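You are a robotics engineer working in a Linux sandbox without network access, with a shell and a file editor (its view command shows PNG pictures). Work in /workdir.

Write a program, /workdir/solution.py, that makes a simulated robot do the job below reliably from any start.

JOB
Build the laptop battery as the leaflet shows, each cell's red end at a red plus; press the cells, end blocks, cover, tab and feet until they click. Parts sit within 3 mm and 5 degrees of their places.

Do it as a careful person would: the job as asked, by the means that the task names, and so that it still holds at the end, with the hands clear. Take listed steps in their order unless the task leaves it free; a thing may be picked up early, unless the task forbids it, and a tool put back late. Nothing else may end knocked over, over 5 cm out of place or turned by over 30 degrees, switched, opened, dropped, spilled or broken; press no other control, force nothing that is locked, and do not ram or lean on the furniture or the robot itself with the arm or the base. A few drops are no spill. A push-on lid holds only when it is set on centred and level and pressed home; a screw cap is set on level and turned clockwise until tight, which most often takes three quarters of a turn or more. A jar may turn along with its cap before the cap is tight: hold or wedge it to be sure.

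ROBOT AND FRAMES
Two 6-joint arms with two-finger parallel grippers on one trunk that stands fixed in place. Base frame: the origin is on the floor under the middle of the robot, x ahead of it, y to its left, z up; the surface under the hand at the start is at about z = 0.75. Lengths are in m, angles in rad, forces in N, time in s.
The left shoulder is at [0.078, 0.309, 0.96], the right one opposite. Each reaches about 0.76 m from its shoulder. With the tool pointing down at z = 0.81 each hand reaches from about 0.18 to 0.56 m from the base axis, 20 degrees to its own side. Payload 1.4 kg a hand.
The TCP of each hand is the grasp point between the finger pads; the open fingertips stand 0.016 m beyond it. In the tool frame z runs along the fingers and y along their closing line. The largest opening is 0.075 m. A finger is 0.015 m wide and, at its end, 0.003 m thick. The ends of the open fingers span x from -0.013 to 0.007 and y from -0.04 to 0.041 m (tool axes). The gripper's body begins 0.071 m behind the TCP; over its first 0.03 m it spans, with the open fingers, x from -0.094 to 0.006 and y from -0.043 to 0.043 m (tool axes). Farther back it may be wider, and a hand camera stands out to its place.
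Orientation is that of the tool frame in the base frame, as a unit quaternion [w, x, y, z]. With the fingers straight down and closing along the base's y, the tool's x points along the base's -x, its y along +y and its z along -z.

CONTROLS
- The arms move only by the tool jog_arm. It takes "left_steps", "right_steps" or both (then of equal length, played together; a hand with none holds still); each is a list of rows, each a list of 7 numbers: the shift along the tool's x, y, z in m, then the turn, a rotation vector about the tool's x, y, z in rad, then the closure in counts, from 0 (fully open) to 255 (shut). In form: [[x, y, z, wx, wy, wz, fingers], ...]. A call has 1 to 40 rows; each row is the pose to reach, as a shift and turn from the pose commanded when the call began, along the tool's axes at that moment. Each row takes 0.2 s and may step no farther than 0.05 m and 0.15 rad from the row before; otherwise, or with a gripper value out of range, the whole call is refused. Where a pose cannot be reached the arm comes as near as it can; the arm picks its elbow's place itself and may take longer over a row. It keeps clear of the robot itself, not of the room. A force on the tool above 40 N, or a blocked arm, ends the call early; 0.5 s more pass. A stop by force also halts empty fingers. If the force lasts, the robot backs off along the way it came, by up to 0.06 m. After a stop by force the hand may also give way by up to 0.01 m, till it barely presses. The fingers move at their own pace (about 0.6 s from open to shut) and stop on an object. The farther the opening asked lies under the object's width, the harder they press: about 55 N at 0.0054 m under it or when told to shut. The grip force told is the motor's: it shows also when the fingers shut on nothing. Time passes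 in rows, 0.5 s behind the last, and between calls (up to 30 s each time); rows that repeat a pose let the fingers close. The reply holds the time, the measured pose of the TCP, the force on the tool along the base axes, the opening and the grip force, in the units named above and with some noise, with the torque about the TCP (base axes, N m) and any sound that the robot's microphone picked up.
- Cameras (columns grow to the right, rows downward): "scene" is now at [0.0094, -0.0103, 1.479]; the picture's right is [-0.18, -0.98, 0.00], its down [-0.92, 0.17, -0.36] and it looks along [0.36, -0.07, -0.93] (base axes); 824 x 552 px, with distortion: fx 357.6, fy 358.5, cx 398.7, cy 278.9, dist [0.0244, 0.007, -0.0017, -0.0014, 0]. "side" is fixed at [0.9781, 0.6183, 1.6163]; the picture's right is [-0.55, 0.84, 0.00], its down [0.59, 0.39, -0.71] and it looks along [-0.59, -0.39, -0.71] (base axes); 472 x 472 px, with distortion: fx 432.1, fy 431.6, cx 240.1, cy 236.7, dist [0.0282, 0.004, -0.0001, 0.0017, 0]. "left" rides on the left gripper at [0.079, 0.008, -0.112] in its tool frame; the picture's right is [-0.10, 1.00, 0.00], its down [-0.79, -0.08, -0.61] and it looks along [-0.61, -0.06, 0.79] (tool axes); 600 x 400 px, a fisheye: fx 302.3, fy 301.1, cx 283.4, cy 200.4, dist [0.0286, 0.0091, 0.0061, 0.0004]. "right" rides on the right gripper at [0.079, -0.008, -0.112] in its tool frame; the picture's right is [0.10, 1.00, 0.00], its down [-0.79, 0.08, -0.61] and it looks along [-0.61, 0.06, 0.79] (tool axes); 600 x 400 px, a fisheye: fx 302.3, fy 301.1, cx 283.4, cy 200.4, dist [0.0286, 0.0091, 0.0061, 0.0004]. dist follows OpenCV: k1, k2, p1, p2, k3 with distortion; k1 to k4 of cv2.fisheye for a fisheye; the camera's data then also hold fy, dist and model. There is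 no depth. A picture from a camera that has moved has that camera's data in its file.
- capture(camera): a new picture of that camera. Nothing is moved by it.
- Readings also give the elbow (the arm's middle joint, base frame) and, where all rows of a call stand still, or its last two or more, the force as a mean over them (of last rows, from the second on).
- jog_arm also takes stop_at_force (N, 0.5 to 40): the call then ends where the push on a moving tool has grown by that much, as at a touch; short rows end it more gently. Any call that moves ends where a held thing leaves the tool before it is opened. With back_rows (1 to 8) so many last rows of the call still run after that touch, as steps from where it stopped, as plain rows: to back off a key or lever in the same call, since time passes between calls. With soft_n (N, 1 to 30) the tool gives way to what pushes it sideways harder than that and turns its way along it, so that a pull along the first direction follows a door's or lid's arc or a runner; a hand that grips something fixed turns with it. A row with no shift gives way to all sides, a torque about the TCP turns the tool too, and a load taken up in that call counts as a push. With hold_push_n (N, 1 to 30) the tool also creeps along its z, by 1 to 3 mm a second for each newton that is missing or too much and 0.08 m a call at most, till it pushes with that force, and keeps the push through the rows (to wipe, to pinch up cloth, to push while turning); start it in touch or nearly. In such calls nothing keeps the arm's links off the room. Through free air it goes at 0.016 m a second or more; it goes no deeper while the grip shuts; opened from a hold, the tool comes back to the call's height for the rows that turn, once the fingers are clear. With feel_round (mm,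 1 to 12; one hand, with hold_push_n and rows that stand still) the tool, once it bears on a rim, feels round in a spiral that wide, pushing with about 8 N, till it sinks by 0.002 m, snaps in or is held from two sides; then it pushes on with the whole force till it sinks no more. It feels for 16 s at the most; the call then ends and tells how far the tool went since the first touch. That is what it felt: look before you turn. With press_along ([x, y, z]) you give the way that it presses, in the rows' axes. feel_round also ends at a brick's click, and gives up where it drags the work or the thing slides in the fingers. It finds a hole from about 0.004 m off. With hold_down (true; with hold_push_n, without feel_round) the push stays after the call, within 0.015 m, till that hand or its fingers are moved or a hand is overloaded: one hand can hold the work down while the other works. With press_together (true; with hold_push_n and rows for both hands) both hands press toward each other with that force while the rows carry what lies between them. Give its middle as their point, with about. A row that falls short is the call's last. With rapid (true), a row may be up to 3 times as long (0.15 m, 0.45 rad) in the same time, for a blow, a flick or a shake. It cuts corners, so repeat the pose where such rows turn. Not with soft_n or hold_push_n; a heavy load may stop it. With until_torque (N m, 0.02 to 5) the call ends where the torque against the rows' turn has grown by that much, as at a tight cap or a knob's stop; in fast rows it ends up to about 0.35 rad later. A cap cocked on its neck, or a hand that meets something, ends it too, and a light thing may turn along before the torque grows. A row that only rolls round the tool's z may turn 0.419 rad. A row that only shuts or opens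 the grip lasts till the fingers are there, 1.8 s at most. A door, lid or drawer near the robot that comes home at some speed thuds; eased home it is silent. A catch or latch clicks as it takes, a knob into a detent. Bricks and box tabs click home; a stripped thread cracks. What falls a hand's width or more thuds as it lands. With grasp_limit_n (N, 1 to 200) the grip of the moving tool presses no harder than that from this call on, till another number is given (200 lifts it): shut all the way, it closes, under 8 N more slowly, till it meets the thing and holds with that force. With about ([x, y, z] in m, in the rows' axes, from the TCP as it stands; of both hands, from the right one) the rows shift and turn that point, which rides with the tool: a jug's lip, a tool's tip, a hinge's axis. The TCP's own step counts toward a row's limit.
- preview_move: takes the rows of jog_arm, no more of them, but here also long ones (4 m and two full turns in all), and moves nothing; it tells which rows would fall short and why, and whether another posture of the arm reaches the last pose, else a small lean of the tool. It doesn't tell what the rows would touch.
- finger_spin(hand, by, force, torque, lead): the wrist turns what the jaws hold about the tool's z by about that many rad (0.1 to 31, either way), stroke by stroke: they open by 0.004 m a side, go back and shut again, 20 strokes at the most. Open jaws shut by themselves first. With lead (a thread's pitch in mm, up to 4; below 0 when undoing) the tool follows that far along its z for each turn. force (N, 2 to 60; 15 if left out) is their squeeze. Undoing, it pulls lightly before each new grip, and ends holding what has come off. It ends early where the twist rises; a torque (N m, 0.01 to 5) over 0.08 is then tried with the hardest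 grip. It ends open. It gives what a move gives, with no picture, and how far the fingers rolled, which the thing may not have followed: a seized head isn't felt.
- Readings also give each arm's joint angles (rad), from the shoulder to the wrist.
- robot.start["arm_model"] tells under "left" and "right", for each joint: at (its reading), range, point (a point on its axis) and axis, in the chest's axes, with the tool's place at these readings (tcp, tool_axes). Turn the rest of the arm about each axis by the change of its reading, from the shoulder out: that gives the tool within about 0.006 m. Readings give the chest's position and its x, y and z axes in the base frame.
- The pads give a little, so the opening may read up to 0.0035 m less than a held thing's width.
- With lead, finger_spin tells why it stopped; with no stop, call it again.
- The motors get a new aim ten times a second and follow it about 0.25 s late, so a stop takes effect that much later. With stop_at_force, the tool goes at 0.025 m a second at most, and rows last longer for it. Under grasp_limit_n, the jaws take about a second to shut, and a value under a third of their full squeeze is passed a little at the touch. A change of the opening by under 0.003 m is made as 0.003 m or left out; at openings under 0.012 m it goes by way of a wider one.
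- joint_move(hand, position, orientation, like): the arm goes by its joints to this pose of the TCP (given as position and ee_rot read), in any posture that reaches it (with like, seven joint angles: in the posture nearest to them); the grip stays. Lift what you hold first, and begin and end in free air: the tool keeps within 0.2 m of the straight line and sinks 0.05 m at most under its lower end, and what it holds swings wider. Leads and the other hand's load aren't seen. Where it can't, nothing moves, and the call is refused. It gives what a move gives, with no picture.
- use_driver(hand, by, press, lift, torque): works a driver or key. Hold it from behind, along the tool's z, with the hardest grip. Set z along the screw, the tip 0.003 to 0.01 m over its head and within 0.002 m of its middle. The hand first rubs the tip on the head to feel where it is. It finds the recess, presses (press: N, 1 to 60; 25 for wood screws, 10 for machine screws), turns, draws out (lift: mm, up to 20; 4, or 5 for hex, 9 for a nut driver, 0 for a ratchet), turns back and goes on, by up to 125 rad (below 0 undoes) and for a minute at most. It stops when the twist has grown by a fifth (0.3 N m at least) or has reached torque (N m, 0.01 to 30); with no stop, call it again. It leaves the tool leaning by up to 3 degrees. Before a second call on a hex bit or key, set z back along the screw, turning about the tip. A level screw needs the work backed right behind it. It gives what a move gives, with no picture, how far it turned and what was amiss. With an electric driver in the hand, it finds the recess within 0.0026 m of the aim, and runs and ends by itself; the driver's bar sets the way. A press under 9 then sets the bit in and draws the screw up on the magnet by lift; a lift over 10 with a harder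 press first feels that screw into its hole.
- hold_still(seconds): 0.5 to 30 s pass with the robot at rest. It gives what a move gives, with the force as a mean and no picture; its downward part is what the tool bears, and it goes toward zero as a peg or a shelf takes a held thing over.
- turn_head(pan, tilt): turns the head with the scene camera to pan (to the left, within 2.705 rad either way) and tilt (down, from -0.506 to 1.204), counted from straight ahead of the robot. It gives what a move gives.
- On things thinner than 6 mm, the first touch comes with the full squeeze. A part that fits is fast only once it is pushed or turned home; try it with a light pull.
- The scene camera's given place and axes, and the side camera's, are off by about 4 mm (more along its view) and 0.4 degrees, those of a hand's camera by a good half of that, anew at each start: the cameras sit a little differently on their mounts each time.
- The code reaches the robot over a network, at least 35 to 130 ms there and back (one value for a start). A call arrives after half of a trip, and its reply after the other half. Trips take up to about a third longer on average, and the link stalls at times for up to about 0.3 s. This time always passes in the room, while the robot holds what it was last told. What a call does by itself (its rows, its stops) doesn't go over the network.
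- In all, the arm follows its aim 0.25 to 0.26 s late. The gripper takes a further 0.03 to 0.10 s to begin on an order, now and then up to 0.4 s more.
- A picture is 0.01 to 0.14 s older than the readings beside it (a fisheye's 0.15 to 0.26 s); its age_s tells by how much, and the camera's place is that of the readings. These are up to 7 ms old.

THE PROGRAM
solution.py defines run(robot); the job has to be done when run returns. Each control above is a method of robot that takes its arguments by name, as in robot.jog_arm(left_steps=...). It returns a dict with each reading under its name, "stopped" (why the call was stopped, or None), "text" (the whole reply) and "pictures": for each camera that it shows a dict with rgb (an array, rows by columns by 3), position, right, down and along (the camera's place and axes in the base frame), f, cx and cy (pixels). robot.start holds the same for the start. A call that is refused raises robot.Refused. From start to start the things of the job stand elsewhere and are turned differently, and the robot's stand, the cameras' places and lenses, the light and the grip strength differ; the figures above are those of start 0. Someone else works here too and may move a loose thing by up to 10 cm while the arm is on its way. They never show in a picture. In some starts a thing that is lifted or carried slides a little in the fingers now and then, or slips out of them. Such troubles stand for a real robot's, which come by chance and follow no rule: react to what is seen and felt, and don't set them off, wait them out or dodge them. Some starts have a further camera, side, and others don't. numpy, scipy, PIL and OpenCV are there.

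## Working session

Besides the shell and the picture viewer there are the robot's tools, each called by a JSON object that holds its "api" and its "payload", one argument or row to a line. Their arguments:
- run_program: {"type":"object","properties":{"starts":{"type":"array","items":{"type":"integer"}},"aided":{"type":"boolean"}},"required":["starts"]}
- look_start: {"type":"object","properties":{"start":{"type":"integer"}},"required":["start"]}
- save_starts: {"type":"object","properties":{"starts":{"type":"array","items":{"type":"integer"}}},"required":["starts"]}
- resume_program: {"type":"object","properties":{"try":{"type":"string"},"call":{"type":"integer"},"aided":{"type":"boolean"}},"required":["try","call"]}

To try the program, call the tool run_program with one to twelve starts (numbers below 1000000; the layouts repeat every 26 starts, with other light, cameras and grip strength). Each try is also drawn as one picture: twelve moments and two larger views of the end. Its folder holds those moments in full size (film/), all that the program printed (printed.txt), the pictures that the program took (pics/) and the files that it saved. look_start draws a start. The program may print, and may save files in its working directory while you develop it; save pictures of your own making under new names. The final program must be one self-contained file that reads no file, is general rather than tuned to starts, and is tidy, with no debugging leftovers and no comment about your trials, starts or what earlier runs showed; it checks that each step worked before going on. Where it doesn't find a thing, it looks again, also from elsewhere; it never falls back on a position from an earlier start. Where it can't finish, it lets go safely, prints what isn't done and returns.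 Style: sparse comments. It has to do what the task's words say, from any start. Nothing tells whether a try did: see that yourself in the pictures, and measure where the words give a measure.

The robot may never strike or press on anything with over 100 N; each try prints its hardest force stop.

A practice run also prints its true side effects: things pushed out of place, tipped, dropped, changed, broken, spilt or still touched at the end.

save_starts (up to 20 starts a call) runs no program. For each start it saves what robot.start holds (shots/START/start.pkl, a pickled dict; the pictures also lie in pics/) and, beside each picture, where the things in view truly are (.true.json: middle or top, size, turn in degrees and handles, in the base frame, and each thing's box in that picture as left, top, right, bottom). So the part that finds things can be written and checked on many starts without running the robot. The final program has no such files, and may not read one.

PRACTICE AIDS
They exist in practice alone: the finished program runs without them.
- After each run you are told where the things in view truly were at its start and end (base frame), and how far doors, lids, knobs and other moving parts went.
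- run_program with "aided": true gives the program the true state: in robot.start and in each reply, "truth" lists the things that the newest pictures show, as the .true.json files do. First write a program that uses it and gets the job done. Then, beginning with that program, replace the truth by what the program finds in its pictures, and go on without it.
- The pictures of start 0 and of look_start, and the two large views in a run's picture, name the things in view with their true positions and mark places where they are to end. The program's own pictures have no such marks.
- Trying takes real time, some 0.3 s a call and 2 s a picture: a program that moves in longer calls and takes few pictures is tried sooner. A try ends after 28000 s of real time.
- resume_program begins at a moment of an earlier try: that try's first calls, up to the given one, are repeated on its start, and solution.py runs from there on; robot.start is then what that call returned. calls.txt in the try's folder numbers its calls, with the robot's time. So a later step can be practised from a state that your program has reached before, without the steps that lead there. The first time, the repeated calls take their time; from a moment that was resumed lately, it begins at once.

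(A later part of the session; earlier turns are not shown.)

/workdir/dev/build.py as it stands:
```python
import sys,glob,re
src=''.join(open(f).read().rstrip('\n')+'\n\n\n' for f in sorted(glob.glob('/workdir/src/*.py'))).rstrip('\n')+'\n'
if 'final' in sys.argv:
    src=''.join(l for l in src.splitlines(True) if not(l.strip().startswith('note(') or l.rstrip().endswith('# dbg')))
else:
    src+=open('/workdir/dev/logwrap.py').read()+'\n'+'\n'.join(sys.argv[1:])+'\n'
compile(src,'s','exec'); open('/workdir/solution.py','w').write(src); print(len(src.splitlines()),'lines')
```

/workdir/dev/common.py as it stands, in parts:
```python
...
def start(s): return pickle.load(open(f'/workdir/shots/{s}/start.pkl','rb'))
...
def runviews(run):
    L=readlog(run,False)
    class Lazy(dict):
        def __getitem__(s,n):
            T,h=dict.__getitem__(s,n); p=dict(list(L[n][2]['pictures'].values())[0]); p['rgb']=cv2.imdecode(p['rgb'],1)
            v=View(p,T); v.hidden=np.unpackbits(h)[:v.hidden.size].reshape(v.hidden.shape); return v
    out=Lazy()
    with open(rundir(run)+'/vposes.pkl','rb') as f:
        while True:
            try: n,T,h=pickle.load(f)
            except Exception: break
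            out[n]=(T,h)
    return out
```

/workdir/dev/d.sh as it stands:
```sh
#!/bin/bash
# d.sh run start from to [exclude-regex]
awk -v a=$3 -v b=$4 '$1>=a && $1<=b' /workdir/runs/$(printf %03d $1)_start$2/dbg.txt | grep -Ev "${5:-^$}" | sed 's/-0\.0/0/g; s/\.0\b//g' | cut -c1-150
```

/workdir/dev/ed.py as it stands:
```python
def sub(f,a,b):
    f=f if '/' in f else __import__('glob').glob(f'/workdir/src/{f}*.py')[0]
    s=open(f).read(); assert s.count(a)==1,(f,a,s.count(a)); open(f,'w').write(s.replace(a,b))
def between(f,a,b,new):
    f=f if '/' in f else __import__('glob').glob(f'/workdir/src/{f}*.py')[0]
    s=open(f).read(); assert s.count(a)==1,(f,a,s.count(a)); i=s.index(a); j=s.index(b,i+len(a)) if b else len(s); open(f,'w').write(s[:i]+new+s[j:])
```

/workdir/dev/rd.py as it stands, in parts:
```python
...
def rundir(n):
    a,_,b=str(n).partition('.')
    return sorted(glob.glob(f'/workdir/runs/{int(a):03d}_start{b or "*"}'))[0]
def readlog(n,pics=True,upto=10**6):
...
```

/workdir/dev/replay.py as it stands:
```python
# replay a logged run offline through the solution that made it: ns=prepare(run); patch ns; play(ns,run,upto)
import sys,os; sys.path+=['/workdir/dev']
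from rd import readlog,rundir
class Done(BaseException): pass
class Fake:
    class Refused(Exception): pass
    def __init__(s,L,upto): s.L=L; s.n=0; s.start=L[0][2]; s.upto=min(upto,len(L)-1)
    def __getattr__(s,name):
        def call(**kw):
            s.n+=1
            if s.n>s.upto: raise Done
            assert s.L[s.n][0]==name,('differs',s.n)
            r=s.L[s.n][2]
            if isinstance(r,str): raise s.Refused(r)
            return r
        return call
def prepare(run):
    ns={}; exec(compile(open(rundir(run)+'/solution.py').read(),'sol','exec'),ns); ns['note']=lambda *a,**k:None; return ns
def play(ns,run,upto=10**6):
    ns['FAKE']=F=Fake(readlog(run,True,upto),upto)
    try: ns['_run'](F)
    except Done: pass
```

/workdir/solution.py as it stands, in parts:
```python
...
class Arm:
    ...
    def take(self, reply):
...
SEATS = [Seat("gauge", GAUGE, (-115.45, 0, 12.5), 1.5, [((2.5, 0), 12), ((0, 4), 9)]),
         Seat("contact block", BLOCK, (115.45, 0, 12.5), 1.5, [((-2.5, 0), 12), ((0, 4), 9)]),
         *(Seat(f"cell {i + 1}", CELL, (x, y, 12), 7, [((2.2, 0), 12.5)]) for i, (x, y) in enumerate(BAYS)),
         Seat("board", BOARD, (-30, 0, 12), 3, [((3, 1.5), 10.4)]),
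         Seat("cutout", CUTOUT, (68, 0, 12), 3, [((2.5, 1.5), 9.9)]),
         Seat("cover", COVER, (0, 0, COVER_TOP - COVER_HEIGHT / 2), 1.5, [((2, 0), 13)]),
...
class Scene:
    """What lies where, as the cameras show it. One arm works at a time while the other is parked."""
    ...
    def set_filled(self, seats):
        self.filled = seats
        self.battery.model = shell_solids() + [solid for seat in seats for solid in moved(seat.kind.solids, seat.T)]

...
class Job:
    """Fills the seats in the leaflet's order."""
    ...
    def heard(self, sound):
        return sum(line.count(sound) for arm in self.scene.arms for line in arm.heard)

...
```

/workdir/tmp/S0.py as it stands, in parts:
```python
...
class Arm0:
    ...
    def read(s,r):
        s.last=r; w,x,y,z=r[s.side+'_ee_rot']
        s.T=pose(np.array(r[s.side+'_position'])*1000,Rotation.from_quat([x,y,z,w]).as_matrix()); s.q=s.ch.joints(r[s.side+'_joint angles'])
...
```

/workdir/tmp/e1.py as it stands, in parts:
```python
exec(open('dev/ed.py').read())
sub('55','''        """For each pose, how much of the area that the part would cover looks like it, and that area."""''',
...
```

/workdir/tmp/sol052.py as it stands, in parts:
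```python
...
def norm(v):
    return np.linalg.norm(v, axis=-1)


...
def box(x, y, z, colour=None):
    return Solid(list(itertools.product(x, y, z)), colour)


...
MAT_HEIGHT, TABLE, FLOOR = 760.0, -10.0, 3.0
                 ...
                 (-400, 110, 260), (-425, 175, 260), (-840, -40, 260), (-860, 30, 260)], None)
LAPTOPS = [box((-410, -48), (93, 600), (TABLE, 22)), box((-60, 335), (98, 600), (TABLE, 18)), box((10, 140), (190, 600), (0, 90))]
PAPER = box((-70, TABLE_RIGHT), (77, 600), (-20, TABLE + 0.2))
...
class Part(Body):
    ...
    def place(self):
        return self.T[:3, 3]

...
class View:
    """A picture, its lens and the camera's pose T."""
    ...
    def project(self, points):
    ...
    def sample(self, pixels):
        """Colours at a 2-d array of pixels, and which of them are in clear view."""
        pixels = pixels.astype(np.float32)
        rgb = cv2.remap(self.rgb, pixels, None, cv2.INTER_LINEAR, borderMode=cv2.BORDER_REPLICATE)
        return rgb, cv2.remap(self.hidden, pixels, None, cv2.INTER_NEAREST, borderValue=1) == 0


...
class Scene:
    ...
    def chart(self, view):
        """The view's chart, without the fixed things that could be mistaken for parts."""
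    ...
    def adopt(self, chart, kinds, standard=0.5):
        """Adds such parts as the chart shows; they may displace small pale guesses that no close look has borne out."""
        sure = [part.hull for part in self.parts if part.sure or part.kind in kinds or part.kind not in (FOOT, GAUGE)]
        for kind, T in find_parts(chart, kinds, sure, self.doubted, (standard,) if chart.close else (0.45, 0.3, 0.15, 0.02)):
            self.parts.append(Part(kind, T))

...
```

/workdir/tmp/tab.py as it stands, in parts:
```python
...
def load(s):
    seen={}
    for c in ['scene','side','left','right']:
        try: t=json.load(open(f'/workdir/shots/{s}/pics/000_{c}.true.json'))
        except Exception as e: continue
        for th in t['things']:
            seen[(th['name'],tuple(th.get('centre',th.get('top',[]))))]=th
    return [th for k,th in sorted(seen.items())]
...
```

```bash
cd /workdir && cat src/60_arm.py; ls dev; cat runs/052_start205/pics/493_left.json
```

```text
# ---------------------------------------------------------------- the arms

STIFFNESS = np.array([80.0, 80, 80, 10, 10, 10])
DRAG, DRAG_PER_LOAD = np.array([7, 8, 7, 10, 11.5, 12.5]) / 1000, np.array([0, 1.8, 1.3, 6, 6, 0]) / 1000
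DROOP, LATE_ROWS = np.array([0, 4.5, 3.5, -1, 0, 0]) / 1000, np.array([0, 0, 0, 0.6, 0.6, 0.6])
DRIFT = np.array([245.0, 0, -45])
OPEN, PAD_GIVE, GOOD_FIT = 75.0, 0.7, 0.3


class Trouble(Exception):
    """A step did not go as planned."""


class OutOfReach(Trouble):
    """A pose was not even tried."""


def weight_torques(chain, q):
    T, points, axes = chain.frames(q)
    middles = np.array([points[0], points[1:3].mean(0), points[2:4].mean(0), points[3:5].mean(0),
                        *apply(T, [(-44, 0, -140), (-25, 0, -88)])])
    weights = np.array([0, 1.3, 1.0, 0.45, 0.35, 0.58]) * 9.81e-3
    moments = np.array([weights[j:] @ (middles[j:] - points[j]) for j in range(6)])
    return moments[:, 0] * axes[:, 1] - moments[:, 1] * axes[:, 0]


def lever(start, end):
    """Turns a step of a rigid thing at one point into its step at another."""
    L = np.eye(6)
    L[:3, 3:] = np.cross(end - start, np.eye(3))
    return L


def way_out(T):
    """The direction nearest to straight up in which open fingers slide off a part."""
    closing = T[..., :3, 1]
    return unit(EZ - closing * closing[..., 2:])


def strain(q):
    """How awkward a posture is: a stretched arm aims badly. Infinite where it is out of range."""
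    room = np.minimum(q - JOINT_LOW, JOINT_HIGH - q)
    cost = 6 * np.maximum(1.1 - q[..., 2], 0) ** 2 + np.sum(np.maximum(0.4 - room, 0), -1)
    return np.where(np.all(room > (0.1, 0.1, 0.22, 0.1, 0.1, 0.1), -1), cost, np.inf)


class Calibration:
    """A Kalman filter for how the true tool pose follows from the joint readings.

    Its rows of six: the arm's stand, joint zeros, sag, backlash, the tool's seat, and two passing errors.
    """
    PRIOR = np.array([[11, 11, 4, 0.008, 0.008, 0.01], [0.012, 0.012, 0.009, 0.05, 0.03, 0.055],
                      [0, 0.0004, 0.001, 0.003, 0.003, 0], [0.001, 0, 0, 0.0015, 0.0015, 0.0015],
                      [0.6, 0.4, 0.6, 0.004, 0.004, 0.004]])
    PASSING = np.array([[0.002, 0.001, 0.001, 0.002, 0.002, 0.004], [0.4, 0.4, 0.4, 0.001, 0.001, 0.001]])

    def __init__(self, chain, bench_pose):
        self.chain, self.stand = chain, inv(bench_pose) @ pose(chain.root)
        self.x = np.zeros((7, 6))
        self.x[2:4] = np.array([[0, 0.8, 0.5, 9, 3, 0], [2, 0, 0, 1, 1, 3]]) / 1000
        self.P = np.diag(np.vstack([self.PRIOR, self.PASSING]).ravel() ** 2)

    @property
    def base(self):
        return nudged(self.stand, self.x[0]) @ pose(-self.chain.root)

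    @property
    def seat(self):
        return nudged(np.eye(4), self.x[4] + self.x[6])

    def factors(self, q, heading):
        load = weight_torques(self.chain, q)
        return np.array([np.ones(6), load, np.tanh(load / 0.03 - 2 * heading), np.zeros(6), np.ones(6)])

    def bend(self, q, heading):
        return np.sum(self.x[1:6] * self.factors(q, heading), 0)

    def drift(self, q):
        """The shift that goes with each radian of the wrist's zero; it fades as the elbow straightens."""
        zero = self.x[1, 3]
        share = np.clip((q[..., 2] - FOREARM_BEND - 1.2 * zero) / max(0.8, 11 * abs(zero)), 0, 1)
        return share[..., None] * DRIFT

    def tool(self, q, heading):
        return self.base @ pose(self.x[1, 3] * self.drift(q)) @ self.chain.forward(q + self.bend(q, heading)) @ self.seat

    def rough_joints(self, T, passes=3):
        T, q = inv(self.base) @ T @ inv(self.seat), np.full(6, 0.9)
        place = T[..., :3, 3].copy()
        for _ in range(passes):
            T[..., :3, 3] = place - self.x[1, 3] * self.drift(q)
            q = self.chain.inverse(T) - self.x[1]
        return q

    def joints(self, T, heading):
        q = self.rough_joints(T, 8)
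        return q + self.x[1] - self.bend(q, heading) if np.all(np.isfinite(q)) else q

    def sensitivity(self, q, heading):
        T = self.tool(q, heading)
        by_joint = np.kron(np.eye(2), self.stand[:3, :3]) @ self.chain.jacobian(q + self.x[1])
        blocks = [lever(self.stand[:3, 3], T[:3, 3])] + [by_joint * f for f in self.factors(q, heading)]
        blocks[1][:3, 3] += self.stand[:3, :3] @ self.drift(q)
        blocks[4] = np.kron(np.eye(2), T[:3, :3])
        return np.hstack(blocks + [blocks[4]])

    def restart(self, q, heading, T):
        """Gives up its certainty and jumps to the tool's pose as seen."""
        P, H = np.diag(np.vstack([self.PRIOR, self.PASSING]).ravel() ** 2), self.sensitivity(q, heading)
        gain = P @ H.T @ np.linalg.inv(H @ P @ H.T + spread(1.5, 0.5))
        for _ in range(2):
            self.x += (gain @ offset(T, self.tool(q, heading))).reshape(-1, 6)
        self.P = P - gain @ H @ P

    def fade(self, keep, size=1.0):
        """Lets the passing errors decay to this share, and allows for new ones."""
        scale = np.r_[np.ones(30), np.full(12, keep)]
        self.x[5:] *= keep
        self.P = self.P * np.outer(scale, scale)
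        self.P += np.diag(np.r_[self.PRIOR.ravel() * 0.02, self.PASSING.ravel() * size] ** 2) * (1 - keep ** 2)


class Arm:
    """Moves one hand in the work frame, leading each joint by what its friction holds back."""

    def __init__(self, robot, side):
        self.robot, self.side, self.chain = robot, side, Chain(side)
        self.calibration, self.heard = None, []
        self.heading, self.trim = np.zeros(6), np.zeros((3, 6))
        self.take(robot.start)
        self.command, self.in_step, self.seen_at = self.q, False, self.q
        self.opening, self.load, self.hold, self.parked = OPEN, None, None, True
        self.parking = self.chain.inverse(pose((200, -430 * self.chain.sign, 960)) @ turned(EY, np.pi))
        self.ready = np.r_[0.1 * self.chain.sign, self.parking[1:]]
        self.mount = inv(self.read_pose) @ told_pose(robot.start["pictures"][side])

    def take(self, reply):
        w, x, y, z = reply[self.side + "_ee_rot"]
        self.read_pose = pose(np.array(reply[self.side + "_position"]) * 1000, Rotation.from_quat([x, y, z, w]).as_matrix())
        q = self.chain.joints(reply[self.side + "_joint angles"])
        J = self.chain.jacobian(q)[:3]
        miss = self.read_pose[:3, 3] - self.chain.forward(q)[:3, 3]
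        self.q = q + J.T @ np.linalg.solve(J @ J.T + 1e4 * np.eye(3), miss)
        self.width = reply[self.side + "_grip_width"] * 1000
        self.reply = reply
        self.heard += [line for line in reply.get("text", "").splitlines() if line.startswith("heard")]

    @property
    def tool(self):
        return self.calibration.tool(self.q, self.heading)

    def joints_for(self, T, heading=None):
        q = self.calibration.joints(T, self.heading if heading is None else heading)
        if not np.all((q > JOINT_LOW) & (q < JOINT_HIGH)):
            raise OutOfReach(f"the {self.side} hand cannot reach")
        return q

    def lifted(self, shift, q):
        """Joint angles that lift the tool from a posture by the shift or, at the end of its reach, by the shoulder alone."""
        try:
            return self.joints_for(pose(shift) @ self.calibration.tool(q, self.heading))
        except OutOfReach:
            return q - np.eye(6)[1] * norm(shift) / 500

    def strain_at(self, T):
        room = self.chain.room(inv(self.calibration.base) @ T)
        return np.where(room > 0, strain(self.calibration.rough_joints(T)) + (np.maximum(25 - room, 0) / 10) ** 3, np.inf)

    def pointing(self, point, in_tool, twist=0.0, lean=0.0, facing=None):
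        """The pose that puts a point of the tool on a point, leaning out little more than asked, and its cost."""
        x, y, _ = point - self.calibration.stand[:3, 3] if facing is None else facing
        leans = np.arange(lean, 49, 2) * DEG
        poses = np.array([pose(point, EZ * np.arctan2(y, x)) @ turned(EY, np.pi - a) for a in leans])
        poses = poses @ turned(EZ, twist * DEG) @ pose(-np.array(in_tool))
        costs = self.strain_at(poses) + 2 * leans
        costs[[LEAFLET.distance(apply(T, hand_outline(OPEN))).min() < 10 for T in poses]] = np.inf
        return poses[costs.argmin()], costs.min()

    def lead(self, q, heading):
        drag = DRAG + DRAG_PER_LOAD * np.abs(weight_torques(self.chain, q))
        return heading * drag - DROOP + self.trim[heading.astype(int), range(6)]

    def swing(self, q):
        """A joint move, which also makes the commanded pose known."""
        T = self.chain.forward(q)
        self.take(self.robot.joint_move(hand=self.side, position=(T[:3, 3] / 1000).tolist(),
                                        orientation=np.roll(Rotation.from_matrix(T[:3, :3]).as_quat(), 1).tolist()))
        self.command, self.in_step = q, not self.reply["stopped"]

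    def send(self, commands, **options):
        """Plays joint commands, a row each, with more rows where a step is too long."""
        rows = [self.command]
        for q in np.clip(commands, JOINT_LOW, JOINT_HIGH):
            step = offset(self.chain.forward(q), self.chain.forward(rows[-1]))
            rows += list(np.linspace(rows[-1], q, 2 + int(max(norm(step[:3]) / 45, norm(step[3:]) / 0.14)))[1:])
        for first in range(1, len(rows), 40):
            back = inv(self.chain.forward(self.command))
            steps = [offset(back @ self.chain.forward(q), np.eye(4)) / (1000, 1000, 1000, 1, 1, 1) for q in rows[first:first + 40]]
            counts = float(np.clip(255 * (1 - self.opening / OPEN), 0, 255))
            self.take(self.robot.jog_arm(**{self.side + "_steps": [[*s.tolist(), counts] for s in steps]}, **options))
            self.command = rows[first:first + 40][-1]
            if self.reply["stopped"] or "out of reach" in self.reply["text"]:
                self.command, self.in_step = self.q, False
                raise Trouble(f"the {self.side} arm stopped short: {self.reply['stopped'] or 'out of reach'}")

    def follow(self, legs, rest=2):
        """Goes through (joint readings, mm per row) legs and learns from where the last one ends."""
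        commands, start, run = [], self.q, np.zeros(6)
        for end, pace in legs:
            step = offset(self.chain.forward(end), self.chain.forward(start))
            count = 1 + int(max(norm(step[:3]), 300 * norm(step[3:]), 300 * np.abs(end - start).max()) / pace)
            heading = np.where(np.abs(end - start) > 0.0015, np.sign(end - start), self.heading)
            run, self.heading = run * (heading == self.heading) + np.abs(end - start), heading
            commands += list(np.linspace(start + self.lead(start, heading), end + self.lead(end, heading), count + 1)[1:])
            start = end
        self.send(commands + commands[-1:] * rest)
        if rest > 1 and np.abs(start - self.q).max() > 0.06:
            self.command, self.in_step = self.q, False
            raise Trouble(f"the {self.side} arm did not arrive")
        if rest > 1 and pace < 10:
            self.trim[self.heading.astype(int), range(6)] += 0.25 * np.clip(start - self.q, -0.01, 0.01) * (run > 0.012)

    def go(self, T, pace=40.0, rest=2):
        """A joint-space move that eases in over its last stretch."""
        end = self.joints_for(T)
        way = max(norm(T[:3, 3] - self.tool[:3, 3]), 300 * np.abs(end - self.q).max(), 1)
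        legs = [(end + (self.q - end) * left / way, min(pace, fast)) for left, fast in ((32, 40), (12, 20)) if way > left + 3]
        self.follow(legs + [(end, min(pace, 4.5))], rest)

    def land(self, T):
        """Comes down to a pose, again if the joints stick too far from it."""
        trim = self.trim.copy()
        for slack in (1.3, 1.6, 2.0, 3.0):
            self.go(T, 5)
            miss = offset(self.tool, T)
            note("landed", miss)
            if abs(miss[2]) < slack and norm(miss[:2]) < slack + 1:
                return
            self.back_off(12)
        self.trim = trim
        raise Trouble(f"something is in the way of the {self.side} hand")

    def lowest(self, T):
        return apply(T, self.outline)[:, 2].min()

    @property
    def outline(self):
        held = [apply(self.hold, self.load.kind.hull.corners)] if self.load else []
        return np.vstack([hand_outline(max(self.width, self.opening)), *held])

    @property
    def held_solids(self):
        return moved(self.load.model, self.tool @ self.hold) if self.load else []

    def cruise(self, end, height):
        """Rises to the height and swings to the joint angles, over what is low and round the leaflet."""
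        if self.lowest(self.tool) < height - 6:
            self.follow([(self.lifted(EZ * (height - self.lowest(self.tool)), self.q), 20)], rest=0)
        outline, path = self.outline, np.linspace(self.q, end, 3 + int(np.abs(end - self.q).max() / 0.11))[1:-1]
        for q in path:
            for _ in range(50):
                points = apply(self.calibration.tool(q, self.heading), outline)
                if LEAFLET.distance(points).min() < 30:
                    q[0] -= 0.01
                elif points[:, 2].min() < height - 3 or min(clearance(points, LAPTOPS), self.chain.room(self.chain.forward(q))) < 14:
                    q[1] -= 0.01
                else:
                    break
        self.follow([(q, 42) for q in path] + [(end, 15)])

    def bear(self, legs, point):
        """Goes through (pose, force, rows) legs, bearing with that force on what a point of the tool touches."""
        commands, last, start = [], self.q, self.q
        for T, force, rows in legs:
            q = self.joints_for(T)
            torques = force @ lever(T[:3, 3], apply(T, point))[:3] @ self.calibration.sensitivity(q, self.heading)[:, 30:36] / 1000
            end = q + (1 / STIFFNESS + self.calibration.x[2]) * torques
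            self.heading = np.where(np.abs(end - start) > 0.002, np.sign(end - start), self.heading)
            self.heading[1] = 1
            path = np.linspace(start, end, rows + 1)[1:] + self.lead(q, self.heading)
            commands += [*path[:-1] + (q - last) / rows * LATE_ROWS, path[-1]]
            last, start = q, end
        self.send(commands)

    def back_off(self, distance=25.0):
        self.follow([(self.lifted(distance * way_out(self.tool), self.q), 12)], rest=1)

    def regain_step(self):
        """After a stop the commanded pose is unknown: rises into free air and sets it anew."""
        for attempt in range(4):
            if self.in_step:
                return
            with contextlib.suppress(Trouble):
                if self.lowest(self.tool) < 50:
                    self.send([self.lifted(30 * EZ, self.q)] * 2)
            with contextlib.suppress(self.robot.Refused):
                self.swing(self.q + (self.parking - self.q) * attempt / 3)

    def grip(self, opening, **options):
        """Moves the fingers once the joints are relaxed: their jolt would set a joint going that is still being led."""
        self.send([self.q - DROOP])
        self.opening = opening
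        self.send([self.command] * 2, **options)

    def picture(self):
        view = View(self.robot.capture(camera=self.side)["pictures"][self.side], self.mount)
        view.hide(hand_solids(self.width)[:5], 3)
        self.calibration.fade(0.9 * np.exp(-norm(self.q - self.seen_at) / 0.3))
        self.seen_at, view.T = self.q, self.tool @ self.mount
        return view

    def fit_mount(self, view):
        """Finds where the camera sits from the outline of the open fingers; blending two pictures evens out what lies behind."""
        blend = View(self.robot.start["pictures"][self.side], self.mount)
        blend.rgb = (blend.rgb + view.rgb) @ np.full((3, 3), 1 / 6, np.float32)
        blend.hide([box((-94, 7), both(65), (-68, -53))], 8)
        fingers, backdrop = finger_solids(OPEN), [box(both(2000), both(2000), (300, 310), GREY)]
        fits = [align(blend, fingers, pose(depth * self.mount[:3, 2]), spread(2, 0.2), backdrop, 2.5) for depth in (-5, 0, 5)]
        fit = align(blend, fingers, max(fits, key=lambda fit: fit.score).T, spread(2, 0.1), backdrop, 2.0, search=False)
        note("mount", fit.score, fit.T)
        return inv(fit.T) @ self.mount

    def relocate(self, view, bench, battery, others):
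        """Seeks the camera's pose far and wide, and starts the calibration anew if one fits clearly better."""
        trial, fits = copy.copy(view), []
        for cov in (spread(0.7, 0.2), spread(11, 3), spread(8, 2), spread(5, 1)):
            pivot = pose(apply(trial.T, 120 * EZ))
            fits.append(align(trial, moved(bench + battery, inv(pivot)), pivot, cov, others, 4.0))
            trial.T = pivot @ inv(fits[-1].T) @ trial.T
        if fits[-1].count > (300 if fits[0].score < 0.35 else 700) and fits[-1].score > max(1.25 * fits[0].score, 0.42):
            before, after = (align(seen, bench, np.eye(4), spread(1, 0.3), battery + others, 4.0) for seen in (view, trial))
            note("RELOCATE", *(f"{f.score:.2f}/{f.count}" for f in (fits[0], fits[-1], before, after)), offset(trial.T @ inv(self.mount), self.tool))
            if after.score > before.score or before.count < 40:  # else it is the shell that has moved
                self.calibration.restart(self.q, self.heading, trial.T @ inv(self.mount))
                view.T = self.tool @ self.mount

    def register(self, view, body, others):
        """Fits a body to the picture and shares the correction between the body and the calibration."""
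        filter_ = self.calibration
        H = lever(self.tool[:3, 3], body.T[:3, 3]) @ filter_.sensitivity(self.q, self.heading)
        S = H @ filter_.P @ H.T + body.cov + spread(0.12, 0.04)
        fit = align(view, body.model, body.T, S, others, 4.0)
        if fit.score > GOOD_FIT:
            gain = np.linalg.inv(S)
            pull, learnt = gain @ offset(fit.T, body.T), gain @ (S - fit.cov) @ gain
            filter_.x -= (filter_.P @ H.T @ pull).reshape(-1, 6)
            filter_.P -= filter_.P @ H.T @ learnt @ H @ filter_.P
            body.T, body.cov = nudged(body.T, body.cov @ pull), body.cov - body.cov @ learnt @ body.cov
            view.T = self.tool @ self.mount
        self.last_fit = fit  # dbg


__pycache__
arm0.py
ba.py
base0.py
build.py
calls.py
cam.py
common.py
crop.py
cu.py
d.sh
dry.py
ed.py
geo.py
hot.py
hp.py
logwrap.py
mont.py
rd.py
replay.py
s.sh
split.py
tr.py
trial.py
truth.py
x_base.py
{"position": [0.5197, 0.0874, 0.8407], "right": [0.5417, 0.8358, 0.0887], "down": [0.0253, -0.1218, 0.9922], "along": [0.8402, -0.5353, -0.0871], "f": 302.3, "cx": 283.4, "cy": 200.4, "fy": 301.1, "dist": [0.0286, 0.0091, 0.0061, 0.0004], "model": "fisheye", "age_s": 0.152}
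```

```bash
cd /workdir && cat dev/rd.py && cat > tmp/edge.py <<'E'
import sys,pickle; sys.path+=['dev','.']
from rd import *
import numpy as np, cv2
ns={}; exec(open('tmp/sol052.py').read(),ns); globals().update({k:v for k,v in ns.items() if not k.startswith('__')})
X,Y=np.meshgrid(np.arange(-440,440,0.5),np.arange(160,40,-0.5))
out=[]
for z in (-10,0,10):
  G=np.stack([X,Y,np.full(X.shape,float(z))],-1)
  best=np.full(X.shape,1e9); img=np.zeros(X.shape+(3,),np.float32)
  for r in ('51.190','51.191','51.192'):
    log=readlog(r); f=open(rundir(r)+'/vposes.pkl','rb')
    while True:
        try: n,T,h=pickle.load(f)
        except EOFError: break
        (c,p),=log[n][2]['pictures'].items()
        if c=='scene': continue
        v=View(p,T); v.hidden=np.unpackbits(h)[:v.hidden.size].reshape(v.hidden.shape); v.hidden=cv2.dilate(v.hidden,np.ones((25,25),np.uint8))
        v.hidden[250:]=1
        rgb,seen=v.sample(v.project(G))
        d=G-v.eye; cost=norm(d)*(0.3+np.abs(d[...,1]/d[...,2]-0.1))
        m=seen&(cost<best); best[m]=cost[m]; img[m]=rgb[m]
  img=np.uint8(np.clip(img*1.3,0,255)).copy()
  for y in (65,80,100,120):
    for x in range(0,1760,40): cv2.line(img,(x,int((160-y)*2)),(x+6,int((160-y)*2)),(255,255,0))
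    cv2.putText(img,str(y),(2,int((160-y)*2)),0,0.4,(255,0,0))
  for x in range(-400,440,50): cv2.putText(img,str(x),(int((x+440)*2),236),0,0.4,(255,0,0))
  out.append(img)
cv2.imwrite('tmp/edge.png',np.vstack(out)[...,::-1])
E
time python3 tmp/edge.py
```

```text
import pickle,cv2,glob
def rundir(n):
    a,_,b=str(n).partition('.')
    return sorted(glob.glob(f'/workdir/runs/{int(a):03d}_start{b or "*"}'))[0]
def readlog(n,pics=True,upto=10**6):
    out=[]
    with open(rundir(n)+'/log.pkl','rb') as f:
        while len(out)<=upto:
            try: e=pickle.load(f)
            except Exception: break
            if isinstance(e[2],dict) and pics:
                for p in e[2]['pictures'].values(): p['rgb']=cv2.imdecode(p['rgb'],1)
            out.append(e)
    return out
real	0m50.080s
user	0m40.522s
sys	0m2.342s
```

View /workdir/tmp/edge.png

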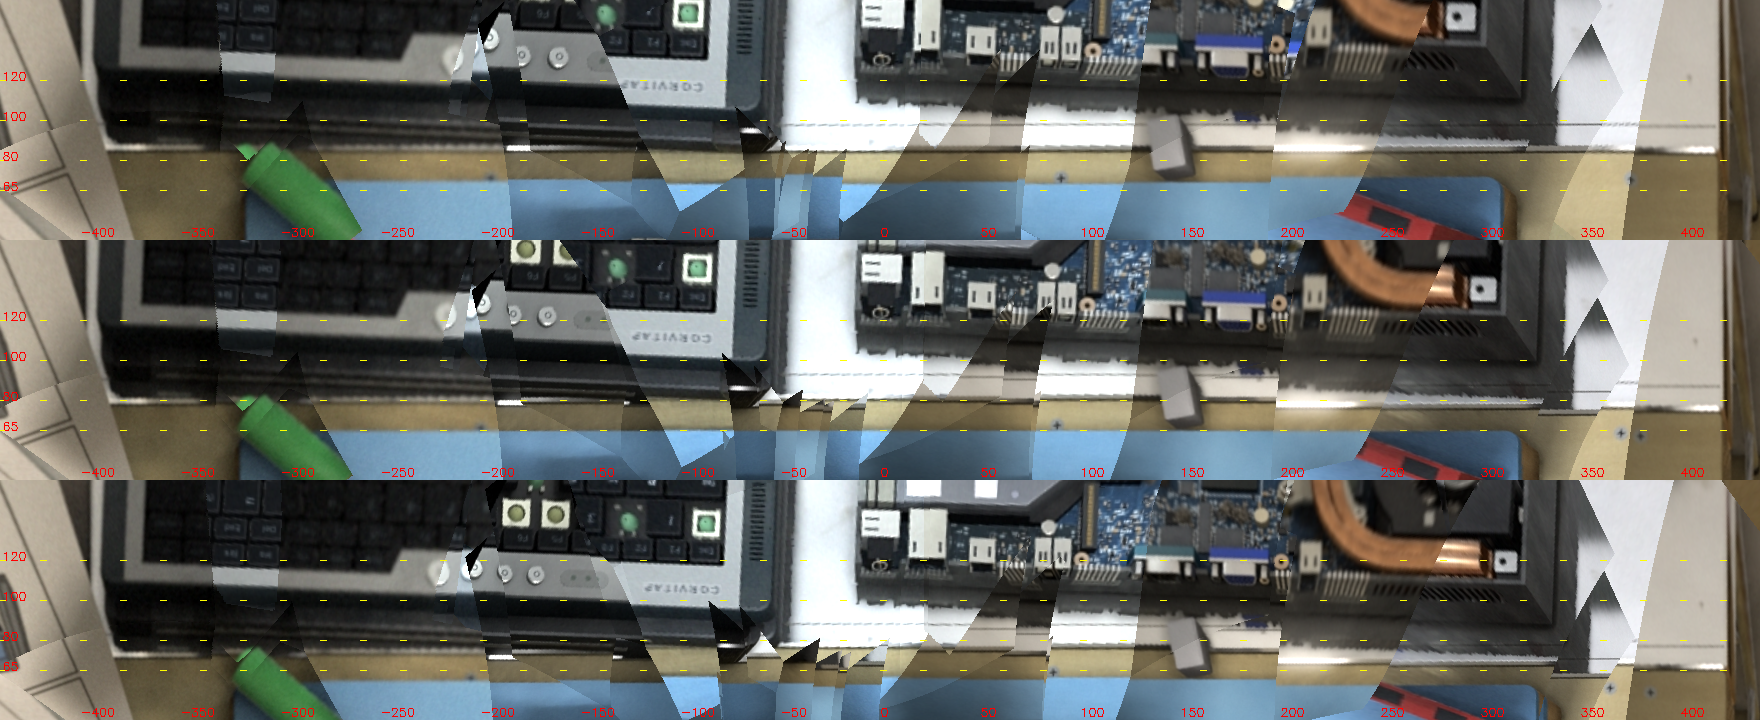

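```bash
cd /workdir && python3 - <<'E'
exec(open('dev/ed.py').read())
sub('40','box((-60, 335), (98, 600), (TABLE, 18))','box((-60, 335), (109, 600), (TABLE, 18))')
E
python3 dev/build.py final && cp solution.py tmp/new.py && cp tmp/sol052.py solution.py; ls shots | tr '\n' ' '; nproc
cat > tmp/cmp.py <<'E'
import sys,pickle,glob,os; sys.path+=['dev','.']
os.environ['OMP_NUM_THREADS']=os.environ['OPENBLAS_NUM_THREADS']='1'
from rd import *
import numpy as np, cv2
from multiprocessing import Pool
def load(f):
    ns={}; exec(open(f).read(),ns); return ns
A,B=load('tmp/sol052.py'),load('tmp/new.py')
def one(r):
    cv2.setNumThreads(1)
    log=readlog(r,upto=8); f=open(rundir(r)+'/vposes.pkl','rb'); n,T,h=pickle.load(f); res=[]
    for ns in (A,B):
        v=ns['View'](log[n][2]['pictures']['scene'],T); v.hidden=np.unpackbits(h)[:v.hidden.size].reshape(v.hidden.shape)
        class R: start=log[0][2]
        s=ns['Scene'](R); s.adopt(s.chart(v),s.wanted); res.append([(p.kind.name,p.place.round()) for p in s.parts])
    d=lambda a,b:[(k,p.tolist()) for k,p in a if not any(k==l and np.linalg.norm(p-q)<8 for l,q in b)]
    return r,d(*res),d(*res[::-1])
rs=[os.path.basename(os.path.dirname(d)).replace('_start','.') for d in sorted(glob.glob('runs/0[45]*/vposes.pkl'))][-70:]
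for r,a,b in Pool(4).imap(one,rs):
    if a or b: print(r,'old only',a,'new only',b)
print(len(rs))
E
time python3 tmp/cmp.py
```

```text
2055 lines
0 1 10 11 12 13 14 15 16 17 18 19 2 20 21 22 23 24 25 26 27 28 29 3 30 31 4 5 6 7 8 9 2
Still running in the background as job /tmp/bash_jobs.1000/3877e73d01be (pid 18645).
```

{"api": "save_starts", "payload": {
  "starts": [205]
}}

```text
shots/205: start.pkl, pics/000_scene.true.json, pics/000_right.true.json, pics/000_left.true.json, pics/000_side.true.json
```

```bash
cat /tmp/bash_jobs.1000/3877e73d01be/stdout /tmp/bash_jobs.1000/3877e73d01be/stderr | cut -c1-220
```

```text
2055 lines
0 1 10 11 12 13 14 15 16 17 18 19 2 20 21 22 23 24 25 26 27 28 29 3 30 31 4 5 6 7 8 9 2
66

real	17m30.860s
user	27m39.416s
sys	0m4.588s
```

```bash
cd /workdir && python3 dev/build.py "
_init=Scene.__init__
def _i(self,robot):
    robot.start=dict(robot.start,pictures=_pk.load(open('/workdir/shots/205/start.pkl','rb'))['pictures'])
    _init(self,robot); self.set_filled(SEATS[:12])
Scene.__init__=_i
_pers=Job.persist
Job.persist=lambda self,step,args:_pers(self,step,list(args)[:5])
" && cp solution.py tmp/sol053.py
```

```text
2176 lines
```

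{"api": "resume_program", "payload": {
  "try": "052_start205",
  "call": 438,
  "aided": true
}}

```text
start 205: the program ran to its end; ended at 1078 s after 110 calls; force stops 0; side effects: none; picture: runs/054_start205/film.png
truly, at the start (base frame, m): red protection board middle [0.468, -0.092, 0.769], turned 18.0 degrees; yellow thermal cutout middle [0.492, -0.276, 0.759], turned 154.0 degrees; green round cell middle [0.442, 0.367, 0.769], turned -85.0 degrees; green round cell middle [0.41, 0.278, 0.769], turned -10.0 degrees; green round cell middle [0.499, 0.371, 0.769], turned 95.0 degrees; green round cell middle [0.507, 0.275, 0.769], turned -85.0 degrees; green round cell middle [0.557, 0.376, 0.769], turned -85.0 degrees; green round cell middle [0.565, 0.28, 0.769], turned -85.0 degrees; blue contact block middle [0.452, -0.226, 0.767], turned 107.0 degrees; white charge gauge middle [0.537, -0.263, 0.757], turned -8.0 degrees; black battery cover middle [0.464, 0.09, 0.768], turned -85.0 degrees; orange release tab middle [0.431, -0.148, 0.763], turned 45.0 degrees; grey battery foot middle [0.652, 0.009, 0.758], turned -54.0 degrees; grey battery foot middle [0.584, -0.282, 0.755], turned 83.0 degrees; battery leaflet middle [0.517, 0.688, 0.883], turned -67.0 degrees
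truly, at the end (base frame, m): red protection board middle [0.559, 0.128, 0.772], turned -85.0 degrees; yellow thermal cutout middle [0.567, 0.03, 0.772], turned 95.0 degrees; green round cell middle [0.578, 0.099, 0.772], turned -86.0 degrees; green round cell middle [0.539, 0.165, 0.772], turned -86.0 degrees; green round cell middle [0.55, 0.027, 0.772], turned -85.0 degrees; green round cell middle [0.584, 0.03, 0.772], turned -86.0 degrees; green round cell middle [0.544, 0.096, 0.772], turned -86.0 degrees; green round cell middle [0.573, 0.168, 0.772], turned -85.0 degrees; blue contact block middle [0.57, -0.018, 0.773], turned 94.0 degrees; white charge gauge middle [0.552, 0.213, 0.773], turned 93.0 degrees; black battery cover middle [0.561, 0.098, 0.779], turned -86.0 degrees; orange release tab middle [0.43, -0.148, 0.762], turned 44.0 degrees; grey battery foot middle [0.669, 0.012, 0.758], turned 48.0 degrees; grey battery foot middle [0.555, 0.179, 0.79], turned -86.0 degrees; battery leaflet middle [0.517, 0.688, 0.883], turned -67.0 degrees
truly, parts that move: f seven key slides from 0 (shut) to 2 (open) mm: -0 at the start, -0 to -0 on the way, -0 at the end; fan wheel turns from 0 (shut) to 360 (open) degrees: -0 at the start, -0 to -0 on the way, -0 at the end; f nine key slides from 0 (shut) to 2 (open) mm: -0 at the start, -0 to -0 on the way, -0 at the end; scr key slides from 0 (shut) to 2 (open) mm: -0 at the start, -0 to -0 on the way, -0 at the end; num key slides from 0 (shut) to 2 (open) mm: -0 at the start, -0 to -0 on the way, -0 at the end; prt key slides from 0 (shut) to 2 (open) mm: -0 at the start, -0 to -0 on the way, -0 at the end; f five key slides from 0 (shut) to 2 (open) mm: -0 at the start, -0 to -0 on the way, -0 at the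 end; louder button slides from 0 (shut) to 1 (open) mm: -0 at the start, -0 to -0 on the way, -0 at the end
Trouble: the foot is not under the fingers
Trouble: the foot is not under the fingers
Trouble: the foot is not under the fingers
Trouble: the foot is not under the fingers
Trouble: the foot is not under the fingers
Not done: right foot, tab
calls 110 sim s 1078 MB 264 real s 279 cpu s 77
```

```bash
cd /workdir && cp tmp/sol052.py solution.py; bash dev/d.sh 54 205 0 70
```

```text
4 head view 0.65 
4 found tab [234.3 -150.4 1.5 -47.1 -14.3 167.1] 
4 found foot [94.3 101.5 -2 -28.8 -90 0] 
7 mount 0.07 [6.5 4.9 -2.7 0.1 0 -0.1] 
7 look l 0.13/295 0.00/0 [0 0 0 0 0 0] 
9 look l 0.11/242 0.00/0 [0 0 0 0 0 0] 
12 look l 0.12/403 0.49/164 [-13.6 -25.6 -12.8 0.1 0 2.8] 
18 mount 0.00 [3 -0.3 -4 0 0 0] 
18 look r 0.00/0 0.00/0 [0 0 0 0 0 0] 
20 look r 0.00/0 0.00/0 [0 0 0 0 0 0] 
23 look r 0.00/0 0.00/0 [0 0 0 0 0 0] 
23 polarity 0.00 0.00 0 
23 ===== right foot 
26 look r 0.00/0 0.00/0 [0 0 0 0 0 0] 
26 measure foot 0.00 False [105.3 102.5 -4.5 0 0 28.1] 
30 head view 0.65 
30 found tab [234.9 -150.6 1.1 -47.9 -12.3 169.1] 
30 found foot [-274.1 14.8 5.5 0 0 -83.7] 
33 look l 0.06/214 0.16/48 [0 0 0 0 0 0] 
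33 measure foot 0.00 False [-272.6 -11.4 5.5 0 0 -15.1] 
33 found foot [-146.3 39.9 8 0.9 -90 0] 
35 RELOCATE 0.11/210 0.49/312 0.00/73 0.60/126 [15.7 -8 -17.6 -2.6 0.2 0.2] 
35 look l 0.61/126 0.38/195 [15.6 -7.9 -17.8 -2.6 0.1 0.2] 
35 measure foot 0.90 True [-155 24.5 16.1 -42.6 -27.1 88.1] 
35 refine foot 0.09/57 False [-154.7 24.6 16.3 -42.9 -27.6 88.8] 
38 look l 0.73/77 0.41/165 [-2.2 0.6 -0.2 0 0.2 -0.1] 
38 measure foot 0.95 True [-157.2 26.9 5.5 0 0 -90.1] 
38 refine foot 0.10/46 False [-157.8 27 5.5 0.1 0 -89.9] 
38 plan left 1.91 True take [-164 25.7 19 171.7 43.7 174.2] leave [82.3 -6.7 44.4 180 44 -90] 
41 look l 0.06/265 0.00/0 [0 0 0 0 0 0] 
41 refine foot 0.04/90 False [-157 24.5 5.5 0 0 -90.8] 
41 TROUBLE the foot is not under the fingers 
44 look l 0.41/64 0.23/141 [-0.6 -9.2 -4.7 -0.9 -0.6 0.4] 
44 shell 0.04/21 0.37/153 [-14.7 1.5 4.4 16.3 -1 -1.3] 
47 head view 0.65 
47 found tab [235 -150.8 1 -47.7 -11.7 169.6] 
50 look l 0.47/106 0.19/163 [0.3 -2.5 -2.9 -1.2 -0.3 0.3] 
50 found foot [-124.9 2.1 32.1 6.9 15 2.5] TRUE [-81.8 0.3 30] y-1 t0
52 look l 0.62/91 0.22/147 [0.5 2.1 1.1 0.6 -0.1 -0.7] 
52 measure foot 0.88 True [-110.9 -0.3 33.6 -25.8 27.1 -178.9] TRUE [-81.8 0.3 30] y-1 t0
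52 refine foot 0.66/59 True [-110.7 -1.1 33.2 -25.1 26.4 -178.2] TRUE [-81.8 0.3 30] y-1 t0
54 look l 0.08/440 0.38/122 [-0.6 1.6 1.2 0.3 0.3 -0.2] 
54 measure foot 1.27 True [-151.9 -23.9 8.4 8.8 7.7 177.6] TRUE [-81.8 0.3 30] y-1 t0
54 refine foot 0.22/57 True [-151.6 -23.8 8.5 9.4 7.4 177.8] TRUE [-81.8 0.3 30] y-1 t0
54 plan left 1.49 True take [-153.6 -28.1 22.9 -171 34.3 -87.1] leave [82.8 -6.9 44.4 180 44 -90] 
57 look l 0.08/319 0.26/149 [0 0 0 0 0 0] 
57 refine foot 0.13/89 False [-152.8 -18.3 8.7 9.7 7.3 176.2] TRUE [-81.8 0.3 30] y-1 t0
57 TROUBLE the foot is not under the fingers 
60 look l 0.25/55 0.22/94 [0 0 0 0 0 0] 
60 shell 0.05/37 0.53/112 [-21.3 -0.9 -5.4 -3 4 1.5] 
62 look l 0.03/194 0.33/189 [-0.8 0.3 -0.2 -0.1 0 -0.3] 
62 shell 0.07/141 0.39/333 [-10.6 -1.8 -0.5 -9.9 -1.6 -0.4] 
65 head view 0.65 
65 found tab [234.9 -150.7 1 -48.8 -11.5 170.1] TRUE [233.1 -152.7 2] y129 t34
68 look l 0.56/95 0.21/168 [-1 -2.4 -2.5 -0.9 -0.3 0.6] 
68 found foot [-75.1 -22.2 39.6 17.2 28.8 -86.3] TRUE [-81.8 0.3 30] y-1 t0
70 look l 0.54/85 0.27/169 [-0.6 1.4 0.9 0.4 0.2 -0.3] 
70 measure foot 0.57 True [-80.4 -19.2 41.1 19.4 24.7 -88.3] TRUE [-81.8 0.3 30] y-1 t0
70 refine foot 0.52/28 True [-83.4 -19 40.3 19.9 21.7 -89.2] TRUE [-81.8 0.3 30] y-1 t0
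```

```bash
cd /workdir && cat > tmp/hook.txt <<'E'
_init=Scene.__init__
def _i(self,robot):
    now=robot.start; robot.start=_pk.load(open('/workdir/shots/205/start.pkl','rb'))
    _init(self,robot); self.set_filled(SEATS[:12])
    for arm in self.arms: arm.take(now); arm.heard.clear()
Scene.__init__=_i
_pers=Job.persist
Job.persist=lambda self,step,args:_pers(self,step,list(args)[:5])
E
python3 dev/build.py "$(cat tmp/hook.txt)" && cp solution.py tmp/sol055.py
```

```text
2175 lines
```

{"api": "resume_program", "payload": {
  "try": "052_start205",
  "call": 438,
  "aided": true
}}

```text
start 205: the program ran to its end; ended at 1087 s after 138 calls; force stops 0; side effects: none; picture: runs/055_start205/film.png
truly, at the start (base frame, m): red protection board middle [0.468, -0.092, 0.769], turned 18.0 degrees; yellow thermal cutout middle [0.492, -0.276, 0.759], turned 154.0 degrees; green round cell middle [0.442, 0.367, 0.769], turned -85.0 degrees; green round cell middle [0.41, 0.278, 0.769], turned -10.0 degrees; green round cell middle [0.499, 0.371, 0.769], turned 95.0 degrees; green round cell middle [0.507, 0.275, 0.769], turned -85.0 degrees; green round cell middle [0.557, 0.376, 0.769], turned -85.0 degrees; green round cell middle [0.565, 0.28, 0.769], turned -85.0 degrees; blue contact block middle [0.452, -0.226, 0.767], turned 107.0 degrees; white charge gauge middle [0.537, -0.263, 0.757], turned -8.0 degrees; black battery cover middle [0.464, 0.09, 0.768], turned -85.0 degrees; orange release tab middle [0.431, -0.148, 0.763], turned 45.0 degrees; grey battery foot middle [0.652, 0.009, 0.758], turned -54.0 degrees; grey battery foot middle [0.584, -0.282, 0.755], turned 83.0 degrees; battery leaflet middle [0.517, 0.688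, 0.883], turned -67.0 degrees
truly, at the end (base frame, m): blue contact block middle [0.57, -0.018, 0.773], turned 94.0 degrees; white charge gauge middle [0.552, 0.212, 0.773], turned 93.0 degrees; black battery cover middle [0.561, 0.097, 0.779], turned -86.0 degrees; orange release tab middle [0.574, 0.098, 0.79], turned 95.0 degrees; grey battery foot middle [0.567, 0.015, 0.79], turned -87.0 degrees; grey battery foot middle [0.555, 0.179, 0.79], turned -86.0 degrees; battery leaflet middle [0.517, 0.688, 0.883], turned -67.0 degrees
truly, parts that move: scr key slides from 0 (shut) to 2 (open) mm: -0 at the start, -0 to -0 on the way, -0 at the end; three key slides from 0 (shut) to 2 (open) mm: -0 at the start, -0 to -0 on the way, -0 at the end; six key slides from 0 (shut) to 2 (open) mm: -0 at the start, -0 to -0 on the way, -0 at the end; f one zero key slides from 0 (shut) to 2 (open) mm: -0 at the start, -0 to -0 on the way, -0 at the end; one key slides from 0 (shut) to 2 (open) mm: -0 at the start, -0 to -0 on the way, -0 at the end; seven key slides from 0 (shut) to 2 (open) mm: -0 at the start, -0 to -0 on the way, -0 at the end; prt key slides from 0 (shut) to 2 (open) mm: -0 at the start, -0 to -0 on the way, -0 at the end; f one one key slides from 0 (shut) to 2 (open) mm: -0 at the start, -0 to -0 on the way, -0 at the end
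The battery is built.
calls 138 sim s 1087 MB 171 real s 292 cpu s 34
```

```bash
cd /workdir && python3 dev/build.py final && cp solution.py tmp/sol056.py && diff solution.py tmp/sol052.py; cat tmp/st.py | head -30
```

```text
2055 lines
257c257
< LAPTOPS = [box((-410, -48), (93, 600), (TABLE, 22)), box((-60, 335), (109, 600), (TABLE, 18)), box((10, 140), (190, 600), (0, 90))]
---
> LAPTOPS = [box((-410, -48), (93, 600), (TABLE, 22)), box((-60, 335), (98, 600), (TABLE, 18)), box((10, 140), (190, 600), (0, 90))]
# state(run,upto): the Job of a logged run at that call, with its classes swapped for the current sources'
exec(open('/workdir/dev/common.py').read())
import replay,os
def state(run,upto):
    f=f'/workdir/tmp/state_{run}_{upto}.pkl'
    if not os.path.exists(f):
        ns=replay.prepare(run); jobs=[]; J=ns['Job']; i0=J.__init__
        def init(s,r): i0(s,r); jobs.append(s)
        J.__init__=init; replay.play(ns,run,upto); sc=jobs[0].scene
        d=dict(arms=[dict(q=a.q,heading=a.heading,mount=a.mount,parked=a.parked,stand=a.calibration.stand,x=a.calibration.x,P=a.calibration.P) for a in sc.arms],
               parts=[(p.kind.name,p.T,p.sure) for p in sc.parts],bT=sc.battery.T,wanted=[k.name for k in sc.wanted])
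        pickle.dump(d,open(f,'wb'))
    d=pickle.load(open(f,'rb'))
    class R: start=readlog(run,True,0)[0][2]
    S=Scene(R)
    for a,s in zip(S.arms,d['arms']):
        a.calibration=Calibration(a.chain,np.eye(4))
        for k in ('stand','x','P'): setattr(a.calibration,k,s.pop(k))
        a.__dict__.update(s)
    for n,T,sure in d['parts']: S.parts.append(Part(KINDS_BY[n],T)); S.parts[-1].sure=sure
    S.battery.T=d['bT']; S.set_filled(SEATS[:len(SEATS)-len(d['wanted'])])
    return S
def leanof(T): return np.degrees(np.arccos(-T[2,2]))
```

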